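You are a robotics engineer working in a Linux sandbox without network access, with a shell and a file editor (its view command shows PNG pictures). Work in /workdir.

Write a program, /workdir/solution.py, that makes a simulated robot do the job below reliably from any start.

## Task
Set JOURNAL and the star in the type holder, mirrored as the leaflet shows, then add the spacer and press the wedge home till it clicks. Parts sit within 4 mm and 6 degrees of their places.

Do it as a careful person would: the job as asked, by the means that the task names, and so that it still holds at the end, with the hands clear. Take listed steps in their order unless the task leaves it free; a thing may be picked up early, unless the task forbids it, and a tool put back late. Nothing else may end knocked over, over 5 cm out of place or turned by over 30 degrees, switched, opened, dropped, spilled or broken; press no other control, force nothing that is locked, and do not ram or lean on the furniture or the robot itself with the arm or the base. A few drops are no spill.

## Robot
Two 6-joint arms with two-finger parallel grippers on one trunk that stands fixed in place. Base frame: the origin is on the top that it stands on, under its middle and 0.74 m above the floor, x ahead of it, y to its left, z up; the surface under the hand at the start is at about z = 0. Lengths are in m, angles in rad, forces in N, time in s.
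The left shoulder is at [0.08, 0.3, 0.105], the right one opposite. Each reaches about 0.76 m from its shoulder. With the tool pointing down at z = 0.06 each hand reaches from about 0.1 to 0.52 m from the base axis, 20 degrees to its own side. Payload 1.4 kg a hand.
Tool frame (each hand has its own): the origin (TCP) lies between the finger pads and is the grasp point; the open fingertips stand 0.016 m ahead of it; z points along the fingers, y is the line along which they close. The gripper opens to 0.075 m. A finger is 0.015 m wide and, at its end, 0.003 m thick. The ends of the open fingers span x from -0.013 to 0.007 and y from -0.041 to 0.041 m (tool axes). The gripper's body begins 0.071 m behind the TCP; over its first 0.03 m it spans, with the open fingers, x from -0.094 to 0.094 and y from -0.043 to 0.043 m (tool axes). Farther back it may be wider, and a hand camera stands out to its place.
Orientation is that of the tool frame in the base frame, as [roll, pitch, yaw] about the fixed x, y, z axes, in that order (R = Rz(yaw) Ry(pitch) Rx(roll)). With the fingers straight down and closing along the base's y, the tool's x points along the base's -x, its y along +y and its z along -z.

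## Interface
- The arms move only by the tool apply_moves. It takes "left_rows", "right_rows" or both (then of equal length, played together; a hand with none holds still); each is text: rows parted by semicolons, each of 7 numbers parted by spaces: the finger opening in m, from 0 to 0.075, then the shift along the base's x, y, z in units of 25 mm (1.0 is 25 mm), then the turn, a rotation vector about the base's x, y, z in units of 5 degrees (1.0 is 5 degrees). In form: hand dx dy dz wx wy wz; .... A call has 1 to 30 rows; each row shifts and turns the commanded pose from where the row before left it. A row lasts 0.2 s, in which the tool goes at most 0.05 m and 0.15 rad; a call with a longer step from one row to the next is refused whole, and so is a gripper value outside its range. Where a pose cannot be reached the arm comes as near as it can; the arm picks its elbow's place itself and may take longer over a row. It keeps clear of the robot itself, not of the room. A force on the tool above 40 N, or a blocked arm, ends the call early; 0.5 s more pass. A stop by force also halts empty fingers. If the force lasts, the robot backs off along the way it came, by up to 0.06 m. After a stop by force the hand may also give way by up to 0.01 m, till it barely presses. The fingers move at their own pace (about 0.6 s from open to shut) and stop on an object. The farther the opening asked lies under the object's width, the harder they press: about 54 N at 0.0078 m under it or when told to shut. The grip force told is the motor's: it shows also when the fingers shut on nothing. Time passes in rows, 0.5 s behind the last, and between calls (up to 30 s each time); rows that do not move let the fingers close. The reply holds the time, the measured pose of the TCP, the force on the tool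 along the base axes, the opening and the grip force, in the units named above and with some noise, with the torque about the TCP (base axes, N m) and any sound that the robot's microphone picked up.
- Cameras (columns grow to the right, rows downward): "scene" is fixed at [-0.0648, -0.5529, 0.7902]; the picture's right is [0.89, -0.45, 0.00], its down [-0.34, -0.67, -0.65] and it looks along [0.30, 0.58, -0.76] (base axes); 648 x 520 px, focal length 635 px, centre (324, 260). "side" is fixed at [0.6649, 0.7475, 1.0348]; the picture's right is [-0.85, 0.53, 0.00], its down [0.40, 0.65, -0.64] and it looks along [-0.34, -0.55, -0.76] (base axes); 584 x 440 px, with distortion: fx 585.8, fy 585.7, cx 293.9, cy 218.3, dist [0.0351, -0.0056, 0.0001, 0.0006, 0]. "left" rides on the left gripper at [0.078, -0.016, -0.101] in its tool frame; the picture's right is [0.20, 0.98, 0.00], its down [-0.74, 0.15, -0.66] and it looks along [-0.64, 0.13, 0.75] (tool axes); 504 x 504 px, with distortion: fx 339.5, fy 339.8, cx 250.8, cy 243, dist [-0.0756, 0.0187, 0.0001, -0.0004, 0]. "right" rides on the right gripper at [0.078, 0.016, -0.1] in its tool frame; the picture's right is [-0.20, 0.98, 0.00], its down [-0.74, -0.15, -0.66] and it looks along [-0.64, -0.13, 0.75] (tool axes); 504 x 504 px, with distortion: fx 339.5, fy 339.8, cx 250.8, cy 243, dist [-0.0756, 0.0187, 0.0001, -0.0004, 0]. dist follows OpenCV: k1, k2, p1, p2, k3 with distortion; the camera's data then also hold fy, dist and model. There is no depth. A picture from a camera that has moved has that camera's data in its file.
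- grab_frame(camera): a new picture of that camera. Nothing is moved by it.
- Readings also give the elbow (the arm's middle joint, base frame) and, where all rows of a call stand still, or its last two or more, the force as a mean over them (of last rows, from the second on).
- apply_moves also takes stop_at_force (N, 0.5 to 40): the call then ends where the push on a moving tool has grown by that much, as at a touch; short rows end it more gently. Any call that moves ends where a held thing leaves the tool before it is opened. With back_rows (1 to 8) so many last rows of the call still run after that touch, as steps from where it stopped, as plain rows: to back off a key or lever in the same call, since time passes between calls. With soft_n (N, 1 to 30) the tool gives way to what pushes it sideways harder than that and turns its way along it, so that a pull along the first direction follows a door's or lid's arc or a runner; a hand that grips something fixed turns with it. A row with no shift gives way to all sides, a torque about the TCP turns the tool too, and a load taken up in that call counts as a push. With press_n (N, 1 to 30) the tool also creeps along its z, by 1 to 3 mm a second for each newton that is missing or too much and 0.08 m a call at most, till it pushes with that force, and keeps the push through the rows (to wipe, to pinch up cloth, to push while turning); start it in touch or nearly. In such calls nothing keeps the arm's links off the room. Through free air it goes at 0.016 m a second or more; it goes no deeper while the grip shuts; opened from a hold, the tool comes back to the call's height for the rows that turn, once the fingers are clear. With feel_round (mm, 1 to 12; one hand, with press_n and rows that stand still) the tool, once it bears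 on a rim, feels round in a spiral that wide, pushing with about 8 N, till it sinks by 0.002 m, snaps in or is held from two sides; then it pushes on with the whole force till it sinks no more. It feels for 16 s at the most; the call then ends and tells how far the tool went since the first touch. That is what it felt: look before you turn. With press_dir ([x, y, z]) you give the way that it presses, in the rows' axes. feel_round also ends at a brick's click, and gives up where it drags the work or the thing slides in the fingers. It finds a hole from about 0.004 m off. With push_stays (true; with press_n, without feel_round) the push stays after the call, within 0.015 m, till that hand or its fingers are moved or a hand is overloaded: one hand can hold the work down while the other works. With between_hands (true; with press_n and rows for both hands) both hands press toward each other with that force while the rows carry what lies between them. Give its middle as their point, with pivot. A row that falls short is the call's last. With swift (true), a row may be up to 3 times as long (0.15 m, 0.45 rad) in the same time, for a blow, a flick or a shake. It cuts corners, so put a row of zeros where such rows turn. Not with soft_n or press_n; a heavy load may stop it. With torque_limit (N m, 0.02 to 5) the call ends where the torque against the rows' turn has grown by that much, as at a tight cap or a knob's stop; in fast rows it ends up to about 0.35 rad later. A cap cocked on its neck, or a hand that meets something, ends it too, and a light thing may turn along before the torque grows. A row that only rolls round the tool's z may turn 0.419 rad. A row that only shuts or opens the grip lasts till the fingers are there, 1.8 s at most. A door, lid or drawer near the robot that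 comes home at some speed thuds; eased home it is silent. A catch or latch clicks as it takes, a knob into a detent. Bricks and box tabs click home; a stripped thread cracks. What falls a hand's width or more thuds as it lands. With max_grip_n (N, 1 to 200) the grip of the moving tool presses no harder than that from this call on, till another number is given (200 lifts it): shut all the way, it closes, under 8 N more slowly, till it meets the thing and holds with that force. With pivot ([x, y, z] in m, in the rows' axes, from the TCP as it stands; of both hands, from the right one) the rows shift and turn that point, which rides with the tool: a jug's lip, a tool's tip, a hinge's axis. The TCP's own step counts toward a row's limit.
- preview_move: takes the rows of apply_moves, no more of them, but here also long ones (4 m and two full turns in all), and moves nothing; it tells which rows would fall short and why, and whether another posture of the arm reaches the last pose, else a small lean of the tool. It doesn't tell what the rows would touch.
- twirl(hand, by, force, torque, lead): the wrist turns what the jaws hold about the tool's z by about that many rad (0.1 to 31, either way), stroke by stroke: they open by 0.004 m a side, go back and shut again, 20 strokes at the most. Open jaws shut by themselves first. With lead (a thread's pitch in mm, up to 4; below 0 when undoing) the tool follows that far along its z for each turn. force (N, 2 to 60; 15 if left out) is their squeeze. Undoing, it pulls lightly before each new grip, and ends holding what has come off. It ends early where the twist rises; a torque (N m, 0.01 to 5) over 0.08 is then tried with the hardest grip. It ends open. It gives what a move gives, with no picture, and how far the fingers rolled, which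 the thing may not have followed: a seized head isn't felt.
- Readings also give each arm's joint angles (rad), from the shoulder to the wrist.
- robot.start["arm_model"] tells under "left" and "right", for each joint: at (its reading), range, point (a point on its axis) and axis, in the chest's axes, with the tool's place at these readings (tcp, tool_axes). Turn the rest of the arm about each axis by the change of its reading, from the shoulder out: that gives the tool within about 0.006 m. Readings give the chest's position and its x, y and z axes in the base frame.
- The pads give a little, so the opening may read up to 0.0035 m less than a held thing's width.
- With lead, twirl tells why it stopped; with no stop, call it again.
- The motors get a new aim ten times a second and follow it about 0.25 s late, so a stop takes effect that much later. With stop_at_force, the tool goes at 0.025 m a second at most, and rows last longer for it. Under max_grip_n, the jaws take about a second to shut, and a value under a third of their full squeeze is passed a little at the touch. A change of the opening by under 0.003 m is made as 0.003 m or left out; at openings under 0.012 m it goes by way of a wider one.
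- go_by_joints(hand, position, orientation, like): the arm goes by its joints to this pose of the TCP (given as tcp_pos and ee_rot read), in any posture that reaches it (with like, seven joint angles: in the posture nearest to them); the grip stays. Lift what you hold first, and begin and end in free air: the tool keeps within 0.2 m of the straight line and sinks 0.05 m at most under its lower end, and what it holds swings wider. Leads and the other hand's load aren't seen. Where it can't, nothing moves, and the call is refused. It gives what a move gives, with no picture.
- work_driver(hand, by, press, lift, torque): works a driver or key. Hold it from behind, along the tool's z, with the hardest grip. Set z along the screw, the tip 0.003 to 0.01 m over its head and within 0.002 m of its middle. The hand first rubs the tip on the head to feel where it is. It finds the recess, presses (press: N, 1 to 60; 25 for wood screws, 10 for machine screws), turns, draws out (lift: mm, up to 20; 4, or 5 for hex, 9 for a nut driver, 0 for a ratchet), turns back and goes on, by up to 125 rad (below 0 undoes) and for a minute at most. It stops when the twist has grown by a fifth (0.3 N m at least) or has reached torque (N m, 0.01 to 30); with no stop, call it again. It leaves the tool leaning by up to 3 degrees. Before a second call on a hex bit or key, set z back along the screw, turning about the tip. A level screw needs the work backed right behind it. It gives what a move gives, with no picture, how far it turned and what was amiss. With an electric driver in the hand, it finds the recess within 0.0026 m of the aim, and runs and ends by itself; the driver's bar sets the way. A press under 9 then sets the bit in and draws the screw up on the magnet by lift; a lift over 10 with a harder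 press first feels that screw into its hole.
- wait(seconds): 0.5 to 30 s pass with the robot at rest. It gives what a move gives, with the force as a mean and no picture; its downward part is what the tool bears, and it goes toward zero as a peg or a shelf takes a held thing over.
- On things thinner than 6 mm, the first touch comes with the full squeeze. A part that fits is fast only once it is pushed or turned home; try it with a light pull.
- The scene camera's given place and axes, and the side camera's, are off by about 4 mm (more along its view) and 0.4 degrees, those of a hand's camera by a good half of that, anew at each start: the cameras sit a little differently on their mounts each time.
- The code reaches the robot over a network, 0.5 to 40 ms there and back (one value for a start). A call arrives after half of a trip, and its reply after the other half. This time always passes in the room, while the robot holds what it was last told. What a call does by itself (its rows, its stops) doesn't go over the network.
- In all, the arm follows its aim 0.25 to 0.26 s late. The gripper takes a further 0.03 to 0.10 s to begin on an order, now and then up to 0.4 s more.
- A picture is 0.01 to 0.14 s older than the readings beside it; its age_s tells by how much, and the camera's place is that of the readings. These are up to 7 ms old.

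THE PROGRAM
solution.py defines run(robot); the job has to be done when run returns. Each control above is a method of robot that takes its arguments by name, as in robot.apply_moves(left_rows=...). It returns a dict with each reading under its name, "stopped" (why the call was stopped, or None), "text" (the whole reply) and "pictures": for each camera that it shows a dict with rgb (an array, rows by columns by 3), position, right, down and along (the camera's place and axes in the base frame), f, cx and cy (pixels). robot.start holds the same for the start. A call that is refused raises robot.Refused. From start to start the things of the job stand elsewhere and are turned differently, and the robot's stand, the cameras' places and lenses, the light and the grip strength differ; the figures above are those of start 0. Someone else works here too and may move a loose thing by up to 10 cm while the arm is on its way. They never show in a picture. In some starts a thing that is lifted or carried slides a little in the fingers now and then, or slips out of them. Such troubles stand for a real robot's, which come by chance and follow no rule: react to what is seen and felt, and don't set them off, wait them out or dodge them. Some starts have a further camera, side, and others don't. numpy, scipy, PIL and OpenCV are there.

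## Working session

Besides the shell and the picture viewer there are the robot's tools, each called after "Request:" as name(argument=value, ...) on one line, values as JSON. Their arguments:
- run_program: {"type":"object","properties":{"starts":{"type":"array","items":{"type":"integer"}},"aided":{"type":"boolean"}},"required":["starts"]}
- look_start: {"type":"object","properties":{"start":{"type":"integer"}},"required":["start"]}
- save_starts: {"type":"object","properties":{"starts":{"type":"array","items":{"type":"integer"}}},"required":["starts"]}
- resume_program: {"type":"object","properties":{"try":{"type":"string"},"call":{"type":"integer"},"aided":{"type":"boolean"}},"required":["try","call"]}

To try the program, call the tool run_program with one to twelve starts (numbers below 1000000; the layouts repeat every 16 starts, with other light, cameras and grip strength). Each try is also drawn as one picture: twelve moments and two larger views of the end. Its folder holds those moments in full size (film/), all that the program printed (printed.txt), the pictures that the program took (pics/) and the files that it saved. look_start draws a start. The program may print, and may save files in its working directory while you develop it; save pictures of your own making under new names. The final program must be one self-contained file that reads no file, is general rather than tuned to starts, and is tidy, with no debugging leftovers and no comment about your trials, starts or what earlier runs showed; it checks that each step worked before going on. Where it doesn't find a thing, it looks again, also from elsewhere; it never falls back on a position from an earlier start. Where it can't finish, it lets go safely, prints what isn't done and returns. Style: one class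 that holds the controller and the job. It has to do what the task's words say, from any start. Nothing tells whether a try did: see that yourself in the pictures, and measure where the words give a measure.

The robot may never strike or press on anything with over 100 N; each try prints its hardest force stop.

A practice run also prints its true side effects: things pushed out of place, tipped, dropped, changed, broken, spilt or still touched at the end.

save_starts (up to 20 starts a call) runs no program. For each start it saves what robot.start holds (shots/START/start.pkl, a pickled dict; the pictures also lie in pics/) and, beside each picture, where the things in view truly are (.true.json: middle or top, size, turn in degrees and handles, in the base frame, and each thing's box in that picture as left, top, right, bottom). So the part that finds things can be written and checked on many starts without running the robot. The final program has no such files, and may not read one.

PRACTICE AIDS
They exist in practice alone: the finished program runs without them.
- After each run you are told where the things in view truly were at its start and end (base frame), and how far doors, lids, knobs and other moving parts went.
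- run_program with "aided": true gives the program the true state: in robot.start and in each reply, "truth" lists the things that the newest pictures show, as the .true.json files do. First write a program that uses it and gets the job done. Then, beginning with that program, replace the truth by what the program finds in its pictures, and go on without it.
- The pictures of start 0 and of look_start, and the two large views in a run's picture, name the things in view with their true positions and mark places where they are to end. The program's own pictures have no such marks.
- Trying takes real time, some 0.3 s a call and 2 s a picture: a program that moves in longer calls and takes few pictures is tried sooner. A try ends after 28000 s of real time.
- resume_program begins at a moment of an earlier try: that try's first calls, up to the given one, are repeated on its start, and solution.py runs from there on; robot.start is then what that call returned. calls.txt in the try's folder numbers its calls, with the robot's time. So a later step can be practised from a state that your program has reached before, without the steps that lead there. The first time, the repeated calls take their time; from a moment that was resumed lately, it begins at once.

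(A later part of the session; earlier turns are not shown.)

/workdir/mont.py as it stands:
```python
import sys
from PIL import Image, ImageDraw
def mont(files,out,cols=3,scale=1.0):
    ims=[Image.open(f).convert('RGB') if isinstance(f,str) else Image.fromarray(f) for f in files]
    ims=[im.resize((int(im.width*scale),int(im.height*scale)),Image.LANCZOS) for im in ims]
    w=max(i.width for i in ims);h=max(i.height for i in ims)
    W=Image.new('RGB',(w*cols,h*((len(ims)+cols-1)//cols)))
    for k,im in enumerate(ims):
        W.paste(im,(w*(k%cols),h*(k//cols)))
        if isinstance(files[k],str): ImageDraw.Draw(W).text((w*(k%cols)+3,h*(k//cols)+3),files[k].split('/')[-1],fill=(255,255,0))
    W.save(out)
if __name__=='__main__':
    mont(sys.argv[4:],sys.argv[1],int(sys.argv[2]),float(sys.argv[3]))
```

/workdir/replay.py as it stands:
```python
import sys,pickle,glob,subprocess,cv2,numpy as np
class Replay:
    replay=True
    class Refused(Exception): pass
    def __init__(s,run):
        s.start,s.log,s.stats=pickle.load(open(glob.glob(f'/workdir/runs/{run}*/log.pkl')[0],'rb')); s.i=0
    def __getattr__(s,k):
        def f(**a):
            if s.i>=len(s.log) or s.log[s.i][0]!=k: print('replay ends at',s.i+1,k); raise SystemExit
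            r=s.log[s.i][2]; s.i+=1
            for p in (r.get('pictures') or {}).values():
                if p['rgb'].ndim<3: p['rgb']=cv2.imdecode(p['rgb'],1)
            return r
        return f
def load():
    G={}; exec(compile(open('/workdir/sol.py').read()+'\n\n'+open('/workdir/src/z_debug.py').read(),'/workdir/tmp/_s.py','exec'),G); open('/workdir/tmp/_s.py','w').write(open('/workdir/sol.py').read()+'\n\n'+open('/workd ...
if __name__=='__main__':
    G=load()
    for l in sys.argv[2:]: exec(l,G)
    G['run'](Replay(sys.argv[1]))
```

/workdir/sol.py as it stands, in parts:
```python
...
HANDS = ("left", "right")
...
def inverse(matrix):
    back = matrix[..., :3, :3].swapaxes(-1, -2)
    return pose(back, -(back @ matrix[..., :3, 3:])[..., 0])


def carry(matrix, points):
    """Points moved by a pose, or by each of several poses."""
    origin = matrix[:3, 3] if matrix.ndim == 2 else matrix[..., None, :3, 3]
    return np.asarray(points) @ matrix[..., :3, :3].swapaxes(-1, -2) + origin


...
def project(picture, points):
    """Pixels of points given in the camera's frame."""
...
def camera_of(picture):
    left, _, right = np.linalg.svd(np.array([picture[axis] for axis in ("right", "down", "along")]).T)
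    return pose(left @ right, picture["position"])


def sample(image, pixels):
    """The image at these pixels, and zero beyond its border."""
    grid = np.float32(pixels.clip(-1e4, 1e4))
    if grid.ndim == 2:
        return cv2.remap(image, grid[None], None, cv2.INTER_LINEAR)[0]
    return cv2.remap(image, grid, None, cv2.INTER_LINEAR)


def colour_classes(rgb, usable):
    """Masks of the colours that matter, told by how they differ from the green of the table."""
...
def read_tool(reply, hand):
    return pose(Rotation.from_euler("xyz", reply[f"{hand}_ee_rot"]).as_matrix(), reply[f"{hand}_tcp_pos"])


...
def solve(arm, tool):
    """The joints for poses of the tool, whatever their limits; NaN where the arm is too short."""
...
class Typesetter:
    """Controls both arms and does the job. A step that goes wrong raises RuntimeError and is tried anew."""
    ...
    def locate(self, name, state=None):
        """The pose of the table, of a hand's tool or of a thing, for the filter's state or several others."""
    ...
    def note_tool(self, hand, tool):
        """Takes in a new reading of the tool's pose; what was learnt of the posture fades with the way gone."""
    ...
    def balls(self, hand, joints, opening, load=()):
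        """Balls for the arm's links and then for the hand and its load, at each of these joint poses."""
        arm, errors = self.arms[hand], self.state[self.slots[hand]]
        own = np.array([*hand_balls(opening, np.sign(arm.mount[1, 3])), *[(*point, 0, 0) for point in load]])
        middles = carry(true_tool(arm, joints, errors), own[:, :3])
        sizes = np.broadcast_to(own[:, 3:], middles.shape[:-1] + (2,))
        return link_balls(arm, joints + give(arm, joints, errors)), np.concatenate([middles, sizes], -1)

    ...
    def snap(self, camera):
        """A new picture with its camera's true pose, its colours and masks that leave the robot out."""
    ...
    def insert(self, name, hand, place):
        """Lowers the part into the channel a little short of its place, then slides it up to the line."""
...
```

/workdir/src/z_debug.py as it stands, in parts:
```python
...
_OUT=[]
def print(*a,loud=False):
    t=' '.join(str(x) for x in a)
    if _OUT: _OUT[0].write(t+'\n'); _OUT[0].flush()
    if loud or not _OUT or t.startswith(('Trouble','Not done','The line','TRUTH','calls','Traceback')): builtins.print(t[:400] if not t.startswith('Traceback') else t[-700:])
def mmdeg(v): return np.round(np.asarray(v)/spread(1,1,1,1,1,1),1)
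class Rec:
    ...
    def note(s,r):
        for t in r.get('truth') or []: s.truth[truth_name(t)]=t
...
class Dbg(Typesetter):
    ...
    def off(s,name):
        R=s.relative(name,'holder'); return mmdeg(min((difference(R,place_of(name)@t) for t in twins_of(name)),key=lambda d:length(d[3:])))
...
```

```bash
cd /workdir && python3 - <<'E'
import pickle,numpy as np
np.set_printoptions(suppress=True,precision=3,linewidth=200)
st,log,_=pickle.load(open('runs/017_start2/log.pkl','rb'))
for i,(k,a,r) in enumerate(log):
    if k=='apply_moves' and r['stopped']: print(i+1,r['stopped'][:70],r['right_tcp_pos'],r['right_elbow'],np.round(np.degrees(r['right_joint angles'])), r['left_tcp_pos'])
    if i>520: break
print(log[299][2]['text'][:1500])
E
```

```text
99 stopped in row 4 (right hand): the held thing left the tool; the comma [0.2529, 0.0325, 0.0773] [0.128, -0.1672, 0.3349] [ 63.  29.   0.  78.  67.  91. -26.] [0.1323, 0.4852, 0.1595]
300 stopped in row 9 (right hand): the arm was blocked; the commanded pose [-0.0094, -0.6429, 0.1409] [0.0481, -0.3598, 0.366] [-101.    9.    0.   91.   61.   89.   -3.] [0.1326, 0.4885, 0.1633]
302 stopped in row 8 (right hand): the arm was blocked (forearm on somethi [-0.0026, -0.6072, 0.1593] [0.0441, -0.3791, 0.362] [-101.   13.    0.   81.   80.   98.   29.] [0.1325, 0.4885, 0.1633]
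304 stopped in row 5 (right hand): the arm was blocked; the commanded pose [-0.0051, -0.6061, 0.1613] [0.043, -0.381, 0.3621] [-102.   14.    0.   80.   80.   93.   12.] [0.1325, 0.4885, 0.1633]
484 stopped in row 4 (right hand): the arm was blocked; the commanded pose [0.3682, -0.6376, 0.1344] [0.181, -0.4439, 0.3089] [-50.  39.   0.  48.  82.  98.  69.] [0.1278, 0.4871, 0.1613]
486 stopped in row 5 (right hand): the arm was blocked; the commanded pose [0.3482, -0.6372, 0.1394] [0.1689, -0.438, 0.3179] [-52.  36.   0.  53.  83.  99.  75.] [0.1279, 0.487, 0.1613]
488 stopped in row 4 (right hand): the arm was blocked (forearm on somethi [0.3454, -0.6348, 0.1427] [0.1641, -0.435, 0.3221] [-52.  35.   0.  54.  83.  97.  79.] [0.1275, 0.4872, 0.1613]
490 stopped in row 4 (right hand): the arm was blocked (forearm on somethi [0.3516, -0.6225, 0.1462] [0.161, -0.434, 0.3241] [-53.  34.   0.  55.  84.  91.  79.] [0.1281, 0.4869, 0.1613]
492 stopped in row 2 (right hand): the arm was blocked (forearm on somethi [0.3543, -0.6224, 0.1473] [0.162, -0.4341, 0.3239] [-53.  34.   0.  55.  84.  91.  79.] [0.128, 0.487, 0.1613]
494 stopped in row 11 (right hand): the arm was blocked; the commanded pos [0.3488, -0.5889, 0.1454] [0.1608, -0.431, 0.3251] [-52.  33.   0.  58.  81.  78.  24.] [0.1279, 0.4871, 0.1613]
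496 stopped in row 8 (right hand): the arm was blocked (forearm on somethi [0.3742, -0.6163, 0.1528] [0.1711, -0.433, 0.3199] [-50.  35.   0.  52.  75.  75.  -4.] [0.1279, 0.4871, 0.1613]
501 stopped in row 7 (right hand): the arm was blocked (hand on something  [0.3748, -0.6704, 0.126] [0.18, -0.435, 0.3149] [-48.  37.   0.  55.  65.  84. -37.] [0.1274, 0.4872, 0.1613]
503 stopped in row 6 (right hand): the arm was blocked (forearm on somethi [0.3569, -0.6519, 0.1323] [0.17, -0.4309, 0.3218] [-50.  35.   0.  57.  69.  83. -26.] [0.1282, 0.4869, 0.1613]
505 stopped in row 7 (right hand): the arm was blocked; the commanded pose [0.3534, -0.6323, 0.1362] [0.169, -0.4329, 0.3212] [-51.  35.   0.  56.  73.  83.  -6.] [0.1275, 0.4872, 0.1613]
507 stopped in row 4 (right hand): the arm was blocked; the commanded pose [0.3449, -0.6323, 0.1371] [0.1649, -0.4311, 0.3239] [-51.  34.   0.  57.  73.  85.  -3.] [0.1278, 0.4871, 0.1613]
time: 357.5
left_tcp_pos: [0.1326, 0.4885, 0.1633]
left_ee_rot: [3.138, 0.255, -1.909]
left_force: [-0.9, 0.8, 0.3]
left_moment: [-0.02, -0.03, -0.02]
left_grip_width: 0.075
left_finger_force: 0.0
left_joint angles: [-1.201, -0.319, 0.0, 1.925, 1.281, 1.583, 0.031]
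left_elbow: [0.0371, 0.241, 0.356]
right_tcp_pos: [-0.0094, -0.6429, 0.1409]
right_ee_rot: [-3.129, 0.332, 1.438]
right_force: [0.1, 0.4, 0.5]
right_moment: [0.03, 0.01, -0.03]
right_grip_width: 0.075
right_finger_force: 0.1
right_joint angles: [-1.766, 0.157, 0.0, 1.588, 1.065, 1.562, -0.061]
right_elbow: [0.0481, -0.3598, 0.366]
right joints allow a turn about the tool's z of: [2.094, -2.094]
the right forearm leant on something, up to 37 N
chest position: [-0.0001, 0.0001, 0.1048]
chest axes: [[1.0, 0.0, 0.0], [0.0, 1.0, 0.0], [0.0, 0.0, 1.0]]
stops so far: 1
stopped in row 9 (right hand): the arm was blocked; the commanded pose is now the measured one
```

View /workdir/runs/017_start2/film.png

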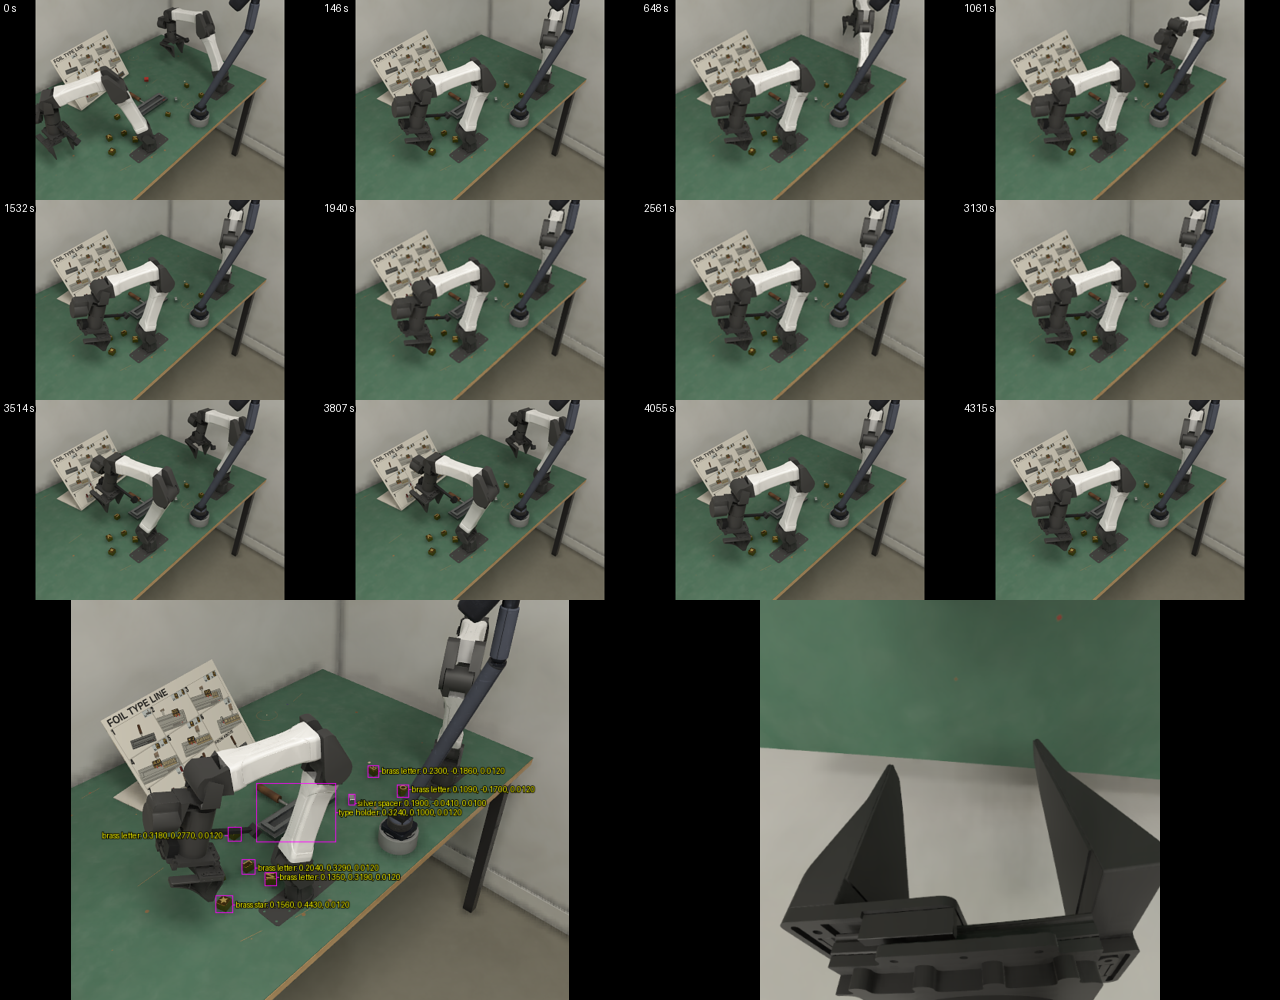

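```bash
cd /workdir && ls shots; python3 mont.py tmp/m.png 4 0.55 $(for i in 0 1 2 3 4 5 6 7 8 9 10 11 12 13 15; do ls shots/$i/pics/*scene.png; done)
```

```text
0
1
10
11
12
13
15
2
3
4
5
6
7
8
9
```

View /workdir/tmp/m.png

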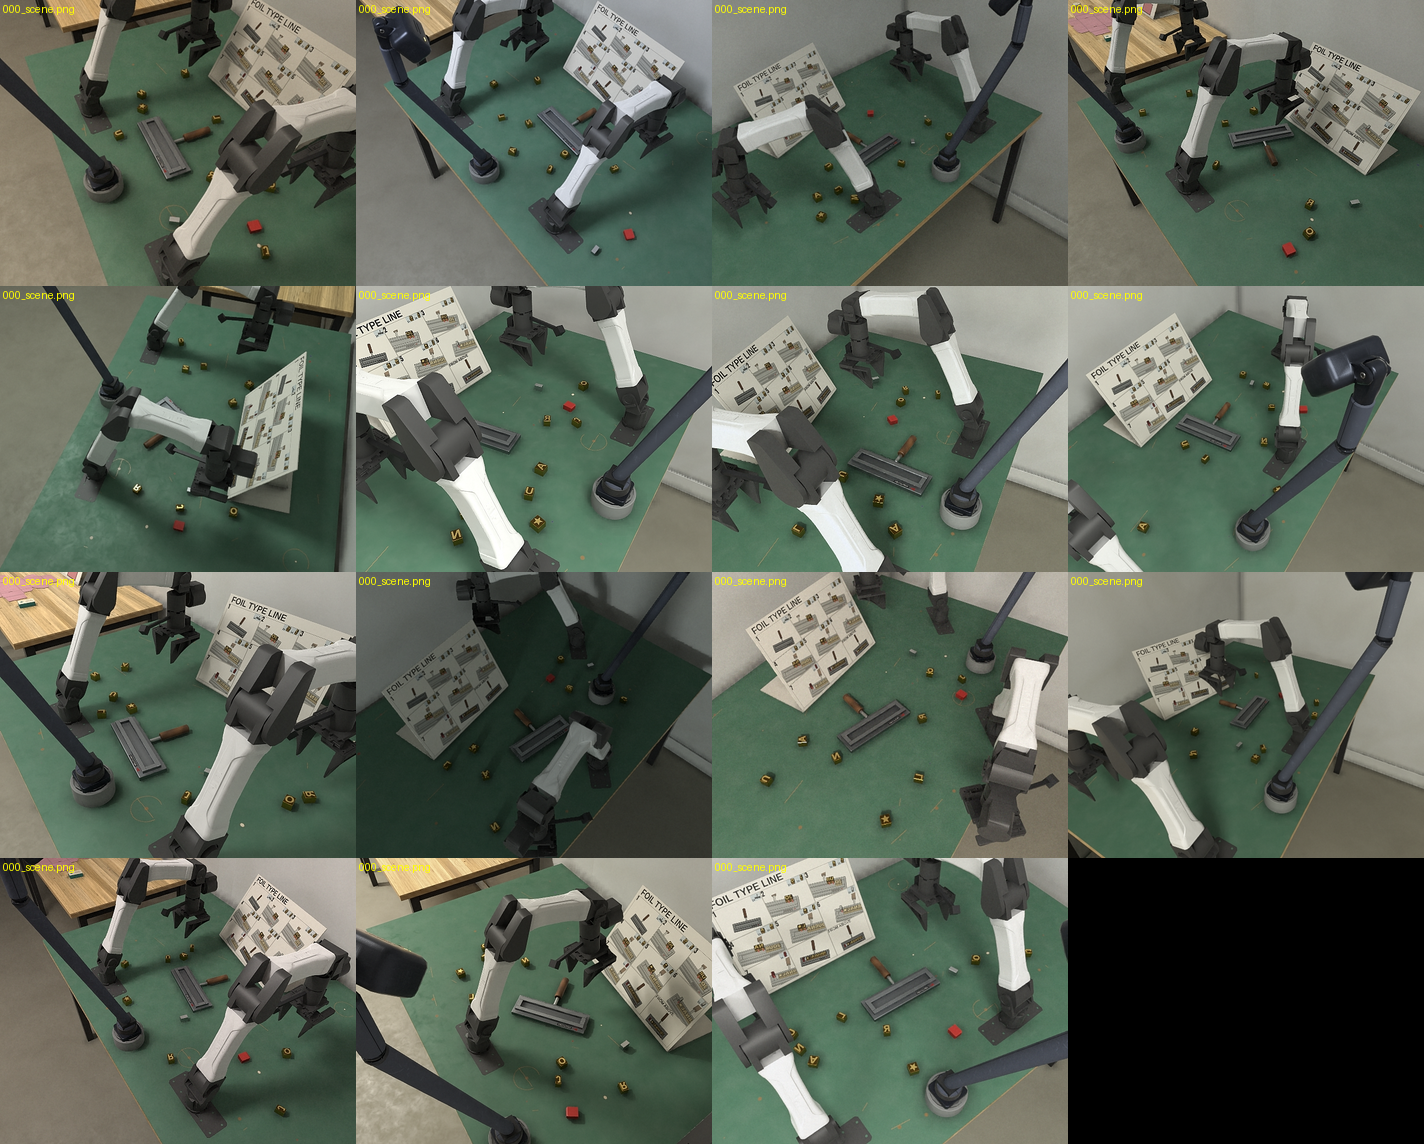

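```bash
cd /workdir && cat > tmp/top.py <<'E'
import sys,pickle; sys.path.insert(0,'/workdir')
import replay,numpy as np
G=replay.load(); globals().update(G)
tiles=[]
for i in [0,1,2,3,4,5,6,7,8,9,10,11,12,13,15]:
    st=pickle.load(open(f'shots/{i}/start.pkl','rb'))
    xs,ys=np.arange(1.1,-0.4,-0.005),np.arange(1.1,-1.1,-0.005)
    grid=np.stack([*np.meshgrid(xs,ys,indexing='ij'),np.zeros((len(xs),len(ys)))],-1)
    img=np.zeros(grid.shape,'f4'); n=np.zeros(grid.shape[:2],'f4'); mat=n.copy()
    for c,p in st['pictures'].items():
        if c in HANDS: continue
        at=project(p,carry(inverse(camera_of(p)),grid)); one=np.ones(p['rgb'].shape[:2],'f4')
        cl=colour_classes(p['rgb'],one>0); w=sample(one,at)*(n==0)
        img+=sample(np.float32(p['rgb']),at)*w[...,None]; n+=w; mat=np.maximum(mat,sample(cl['mat'],at))
    img=np.uint8((img/img.max())**.7*255); img[...,2]=np.where(mat>.5,200,img[...,2])
    for y in (-.8,-.6,.6,.8): img[:,int((1.1-y)/.005)]=(255,255,0)
    for x in (0,.8): img[int((1.1-x)/.005)]=(255,255,0)
    cv2.putText(img,str(i)+' '+' '.join(c for c in st['pictures'] if c not in HANDS),(5,20),0,.6,(255,0,0),2); tiles.append(img)
tiles.append(0*img)
cv2.imwrite('tmp/m.png',cv2.resize(np.vstack([np.hstack(tiles[k:k+4]) for k in range(0,16,4)]),None,fx=.9,fy=.9,interpolation=cv2.INTER_AREA)[...,::-1])
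E
python3 tmp/top.py
```

```text
(no output)
```

View /workdir/tmp/m.png

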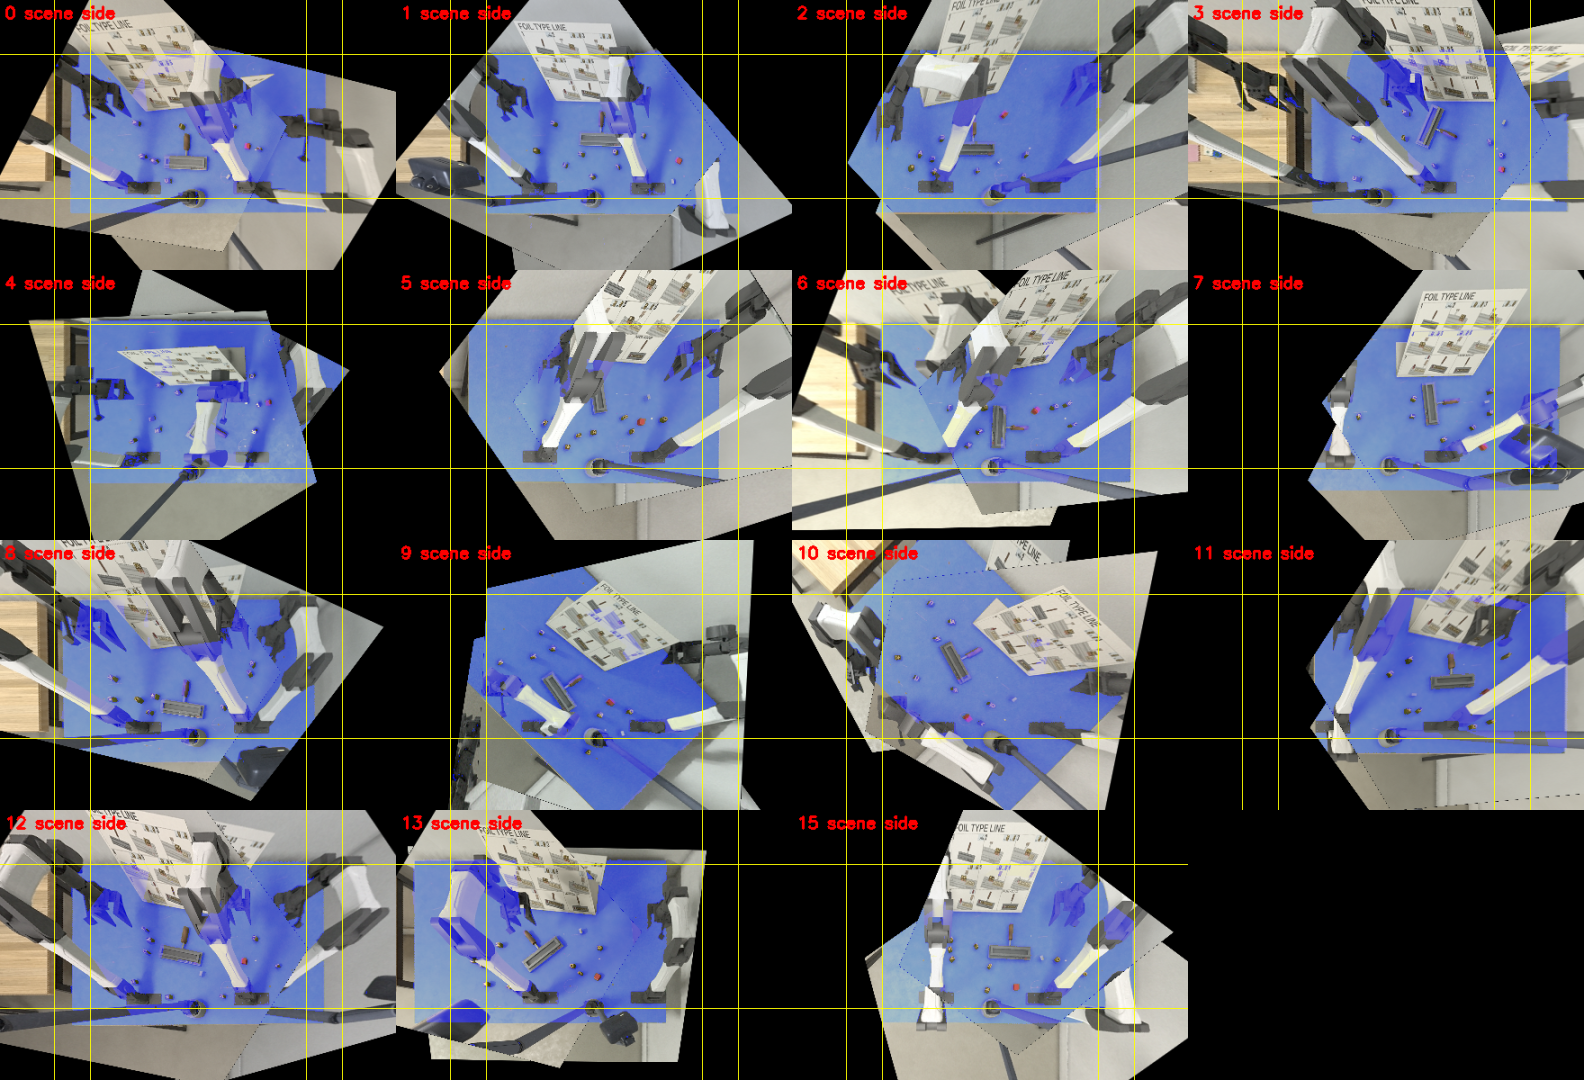

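```bash
cd /workdir && cat > tmp/wall.py <<'E'
import sys,pickle; sys.path.insert(0,'/workdir')
import replay,numpy as np
G=replay.load(); globals().update(G)
R=replay.Replay('017_start2'); s=Typesetter(Rec(R)); s.state[:]=0
for i in (300,302,304,484,486,488,490,494,501,503):
    q=solve(s.arms['right'],read_tool(R.log[i-1][2],'right')); l,o=s.balls('right',q,.075); print(i,'%.3f %.3f'%((l[:,1]-l[:,3]).min(),(o[:,1]-o[:,3]).min()),end=' | ')
print()
for i in [0,1,2,3,4,5,6,7,8,9,10,11,12,13,15]:
    st=pickle.load(open(f'shots/{i}/start.pkl','rb')); print(i,[np.round(st['pictures'][c]['position'],2).tolist() for c in ('scene','side')], st['right_tcp_pos'],st['left_tcp_pos'])
def pic(run,n):
    R=replay.Replay(run); k,a,r=R.log[n-1]; p=list(r['pictures'].values())[0]; return cv2.imdecode(p['rgb'],1)
ims=[]
for run,ns in (('017_start2',(98,102,105)),('017_start3',(284,309,335)),('017_start1',(648,653,655))):
    R=replay.Replay(run)
    for n in ns:
        while R.log[n-1][0]!='grab_frame': n+=1
        im=cv2.imdecode(list(R.log[n-1][2]['pictures'].values())[0]['rgb'],1); im=cv2.resize(im,(504,504)); im=np.uint8((im/im.max())**.7*255); cv2.putText(im,'%s %d'%(run,n),(5,20),0,.6,(255,0,0),2); ims.append(im)
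cv2.imwrite('tmp/m.png',np.vstack([np.hstack(ims[k:k+3]) for k in (0,3,6)])[...,::-1])
E
python3 tmp/wall.py
```

```text
Traceback (most recent call last):
  File "/workdir/tmp/wall.py", line 6, in <module>
    q=solve(s.arms['right'],read_tool(R.log[i-1][2],'right')); l,o=s.balls('right',q,.075); print(i,'%.3f %.3f'%((l[:,1]-l[:,3]).min(),(o[:,1]-o[:,3]).min()),end=' | ')
                                                                                            ~~~~~^^^^^^^^^^^^^^^^^^^^^^^^^^^^^^^^^^^^^^^^^^^^^^^^^^^^^^^^^^^^^^^^^^^^^^^
TypeError: print() got an unexpected keyword argument 'end'
```

View /workdir/tmp/m.png

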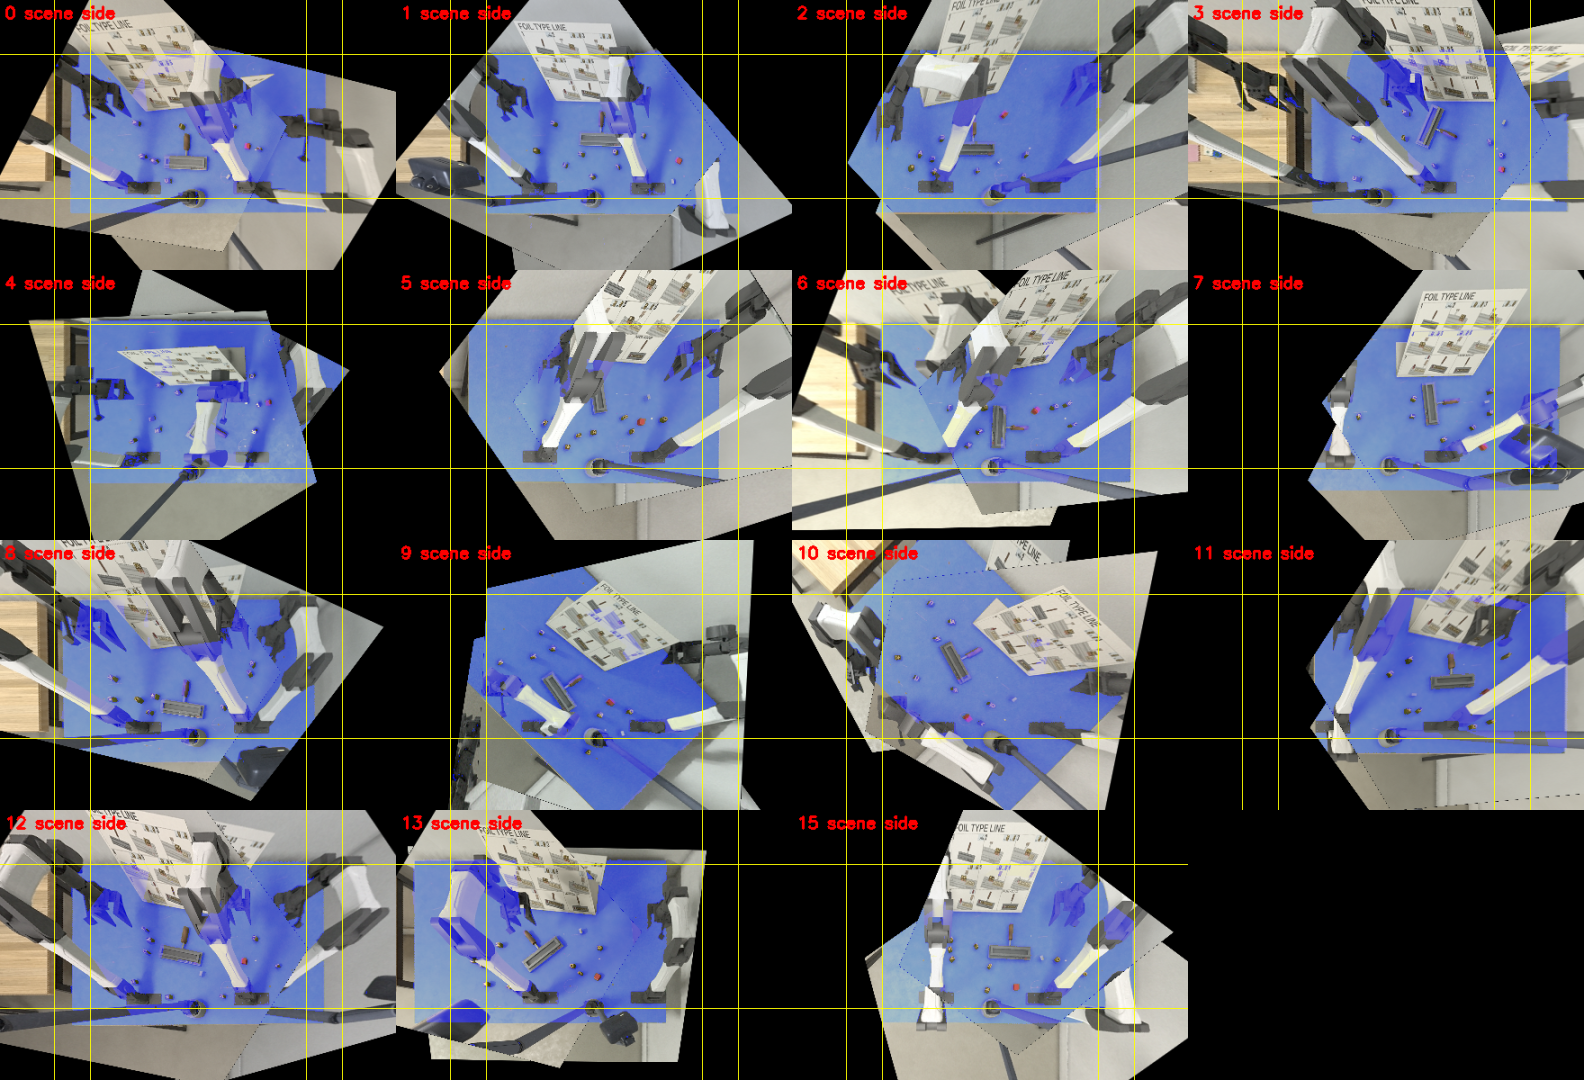

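```bash
cd /workdir && sed -i "s/^def print(\*a,loud=False):/def print(*a,loud=False,**k):/; s/builtins.print(t\[:400\] if not t.startswith('Traceback') else t\[-700:\])/builtins.print(t if not _OUT else t[:400] if not t.startswith('Traceback') else t[-700:],**k)/" src/z_debug.py && python3 tmp/wall.py
```

```text
300 -0.671 -0.715 | 302 -0.670 -0.698 | 304 -0.671 -0.699 | 484 -0.679 -0.719 | 486 -0.677 -0.717 | 488 -0.676 -0.714 | 490 -0.677 -0.708 | 494 -0.675 -0.690 | 501 -0.681 -0.722 | 503 -0.679 -0.711 | 
0 [[-0.06, -0.55, 0.79], [0.66, 0.75, 1.03]] [0.3972, -0.2965, 0.118] [0.3966, 0.2971, 0.11]
1 [[-0.32, -0.65, 1.17], [0.71, 0.14, 0.89]] [0.3977, -0.2968, 0.1177] [0.3942, 0.297, 0.1115]
2 [[-0.55, 0.89, 0.97], [0.49, 0.87, 0.79]] [0.3984, -0.2968, 0.12] [0.2372, 0.6067, 0.1056]
3 [[-0.17, -0.88, 0.75], [0.39, 0.61, 0.75]] [0.3974, -0.2969, 0.1185] [0.3964, 0.2968, 0.1105]
4 [[0.48, -0.79, 1.13], [-0.03, 0.16, 0.99]] [0.3953, -0.2964, 0.1198] [0.3988, 0.2965, 0.109]
5 [[-0.13, 0.55, 0.73], [-0.31, 0.86, 1.43]] [0.3975, -0.297, 0.1183] [0.3959, 0.2971, 0.1103]
6 [[-0.09, 0.58, 0.76], [-0.03, -0.78, 0.76]] [0.399, -0.2974, 0.1177] [0.3969, 0.2966, 0.1094]
7 [[-0.21, 0.35, 0.95], [0.47, 0.35, 0.96]] [0.1882, -0.6284, 0.1168] [0.3969, 0.2969, 0.1093]
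8 [[-0.16, -0.59, 0.69], [-0.1, 0.22, 1.03]] [0.3967, -0.2962, 0.1188] [0.3972, 0.2965, 0.11]
9 [[0.32, 0.96, 1.16], [1.03, 0.39, 0.69]] [0.3976, -0.2965, 0.1182] [0.2435, 0.6045, 0.1086]
10 [[0.52, 0.92, 0.87], [-0.38, 0.15, 0.87]] [0.306, -0.2972, 0.1237] [0.1876, 0.6288, 0.1042]
11 [[-0.21, 0.56, 0.75], [0.63, 0.36, 0.93]] [0.3959, -0.2968, 0.1236] [0.3971, 0.2967, 0.1154]
12 [[-0.21, -0.61, 0.85], [-0.27, 0.76, 1.09]] [0.3968, -0.297, 0.119] [0.3968, 0.2968, 0.1104]
13 [[-0.13, -0.32, 0.96], [-0.14, 0.21, 1.48]] [0.3968, -0.2968, 0.1187] [0.3983, 0.2972, 0.1166]
15 [[-0.19, 0.31, 0.91], [0.62, 0.27, 0.91]] [0.3972, -0.2967, 0.1184] [0.397, 0.2962, 0.11]
```

View /workdir/tmp/m.png

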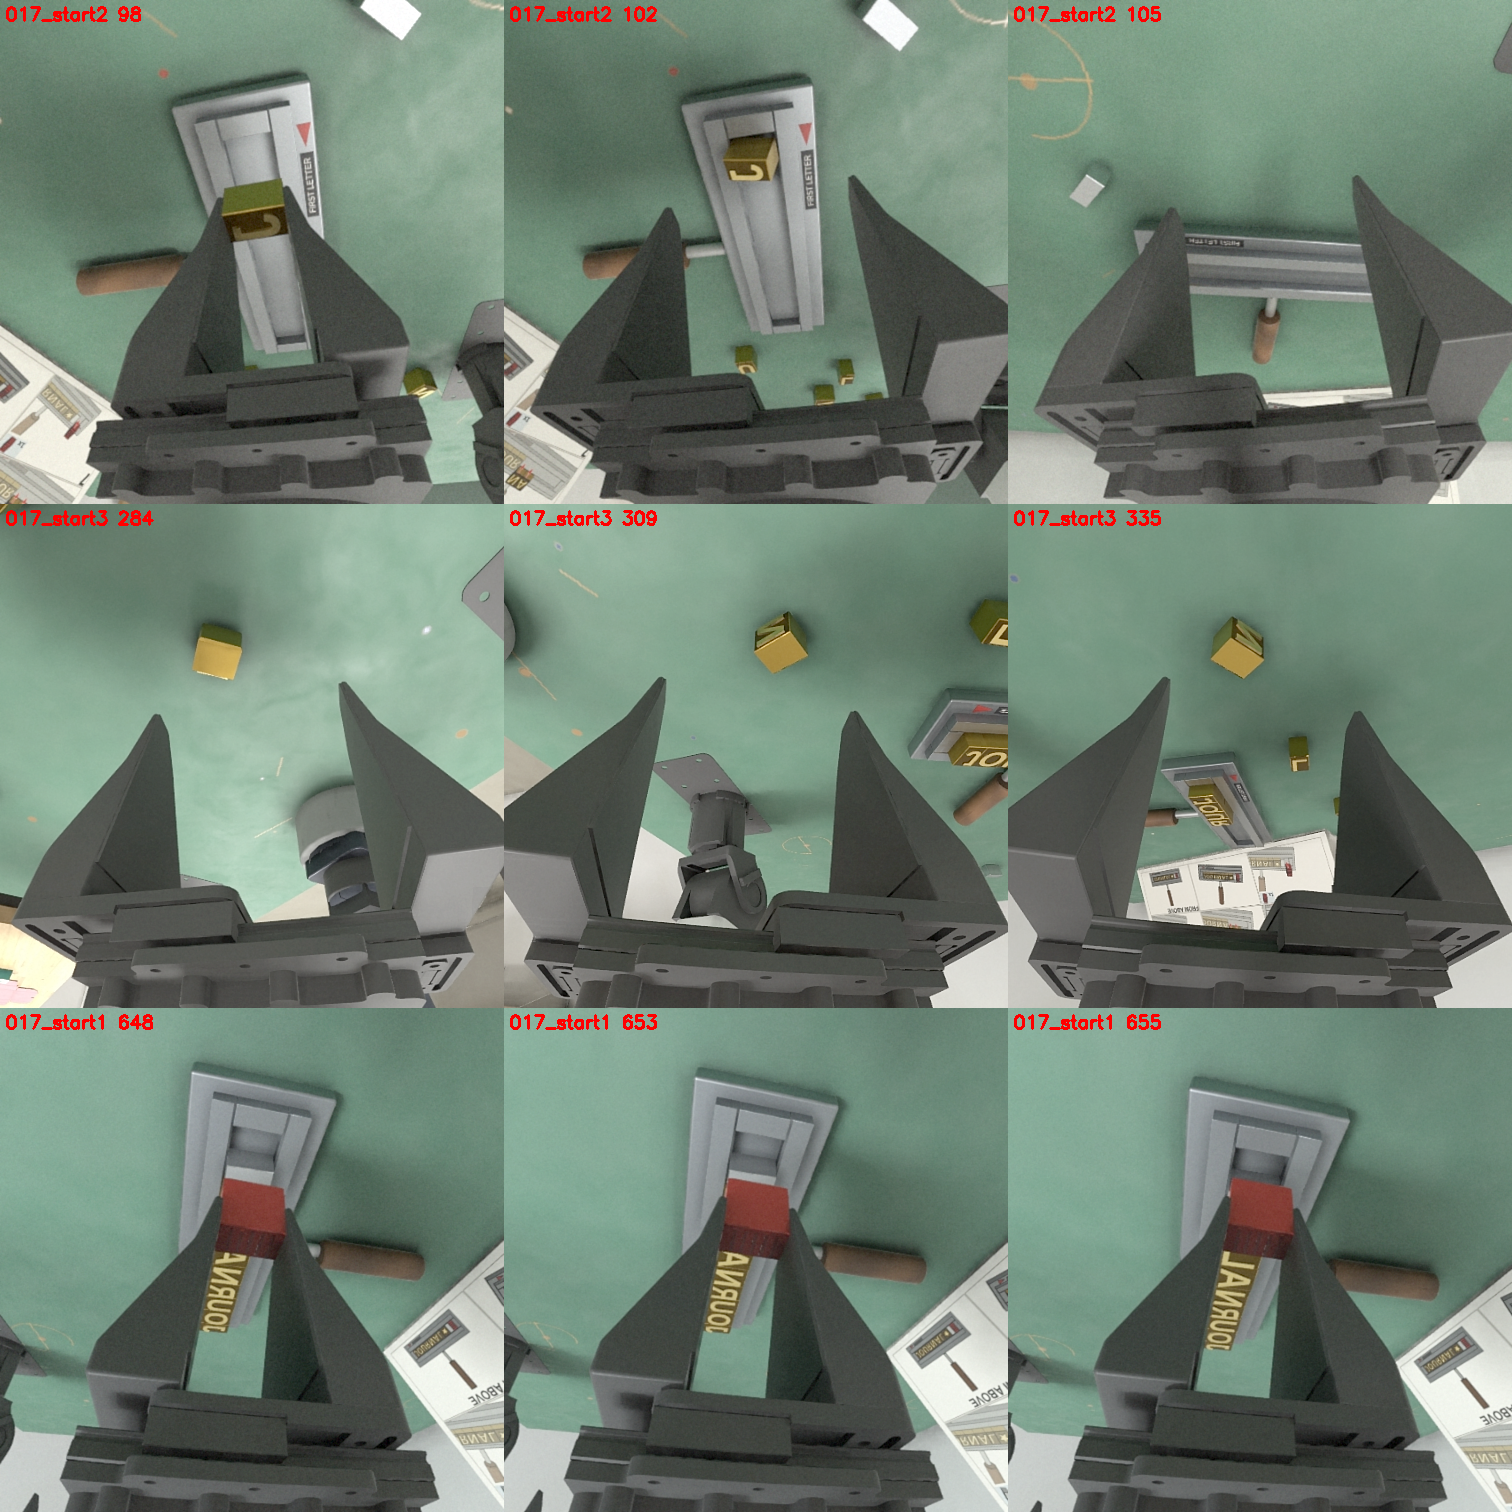

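```bash
cd /workdir
cat > tmp/off.py <<'E'
import sys,pickle,glob; sys.path.insert(0,'/workdir')
import replay,numpy as np
G=replay.load(); globals().update(G); Dbg.stats=[]
class Fake:
    class Refused(Exception): pass
    def grab_frame(s,camera): return s.r
def restore(run,n):
    R=replay.Replay(run); f=Fake(); f.start=R.start; s=Dbg(Rec(f)); d=glob.glob(f'/workdir/runs/{run}*')[0]
    n=max(k for k in [int(p.split('/')[-1][:-4]) for p in glob.glob(d+'/ck/*.pkl')] if k<=n)
    vars(s).update(pickle.load(open(d+'/ck/%d.pkl'%n,'rb'))); s.fake=f; s.log=R.log; s.at=n; return s
def views(s,upto):
    for i in range(s.at,upto):
        k,a,r=s.log[i]; s.at=i+1; s.robot.note(r)
        if k=='apply_moves':
            s.reply=r
            for h in HANDS:
                if h+'_rows' in a: s.note_tool(h,read_tool(r,h))
        if k=='grab_frame':
            for p in r['pictures'].values():
                if p['rgb'].ndim<3: p['rgb']=cv2.imdecode(p['rgb'],1)
            s.fake.r=r; s.robot.n=i; v=s.snap(a['camera']); v.n=i+1; yield v
def show(ims,cols,f='/workdir/tmp/m.png'):
    ims=list(ims); ims+=[0*ims[0]]*(-len(ims)%cols); cv2.imwrite(f,np.vstack([np.hstack(ims[k:k+cols]) for k in range(0,len(ims),cols)])[...,::-1])
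E
cat > tmp/t.py <<'E'
exec(open('/workdir/tmp/off.py').read())
ims=[]
for run,n,m,pt in (('017_start2',99,200,(.267,.015,.029)),('017_start3',281,345,(.198,-.099,.011)),('017_start1',628,700,None)):
    s=restore(run,n); k=0
    for v in views(s,m):
        if v.hand not in HANDS: continue
        p=np.array(pt) if pt else s.locate('spacer')[:3,3]
        c=carry(inverse(v.camera),p); q=project(v.picture,c)
        if c[2]>.3 or not(40<q[0]<460 and 40<q[1]<380) or sample(v.free,q[None])[0]<.5: continue
        cut=lambda im:cv2.resize(cv2.getRectSubPix(im,(130,130),tuple(q)),(200,200))
        a=cut(np.uint8((v.image/v.image.max())**.7*255)); C=v.colours
        b=cut(np.uint8(np.dstack([C['brass']+.5*C['brown']*(1-C['brass']),C['brass']*.8+C['mat']*.3,C['grey']]).clip(0,1)*255))
        ims.append(np.vstack([a,b])); k+=1
        if k>=4: break
show(ims,6)
E
python3 tmp/t.py
```

```text
(no output)
```

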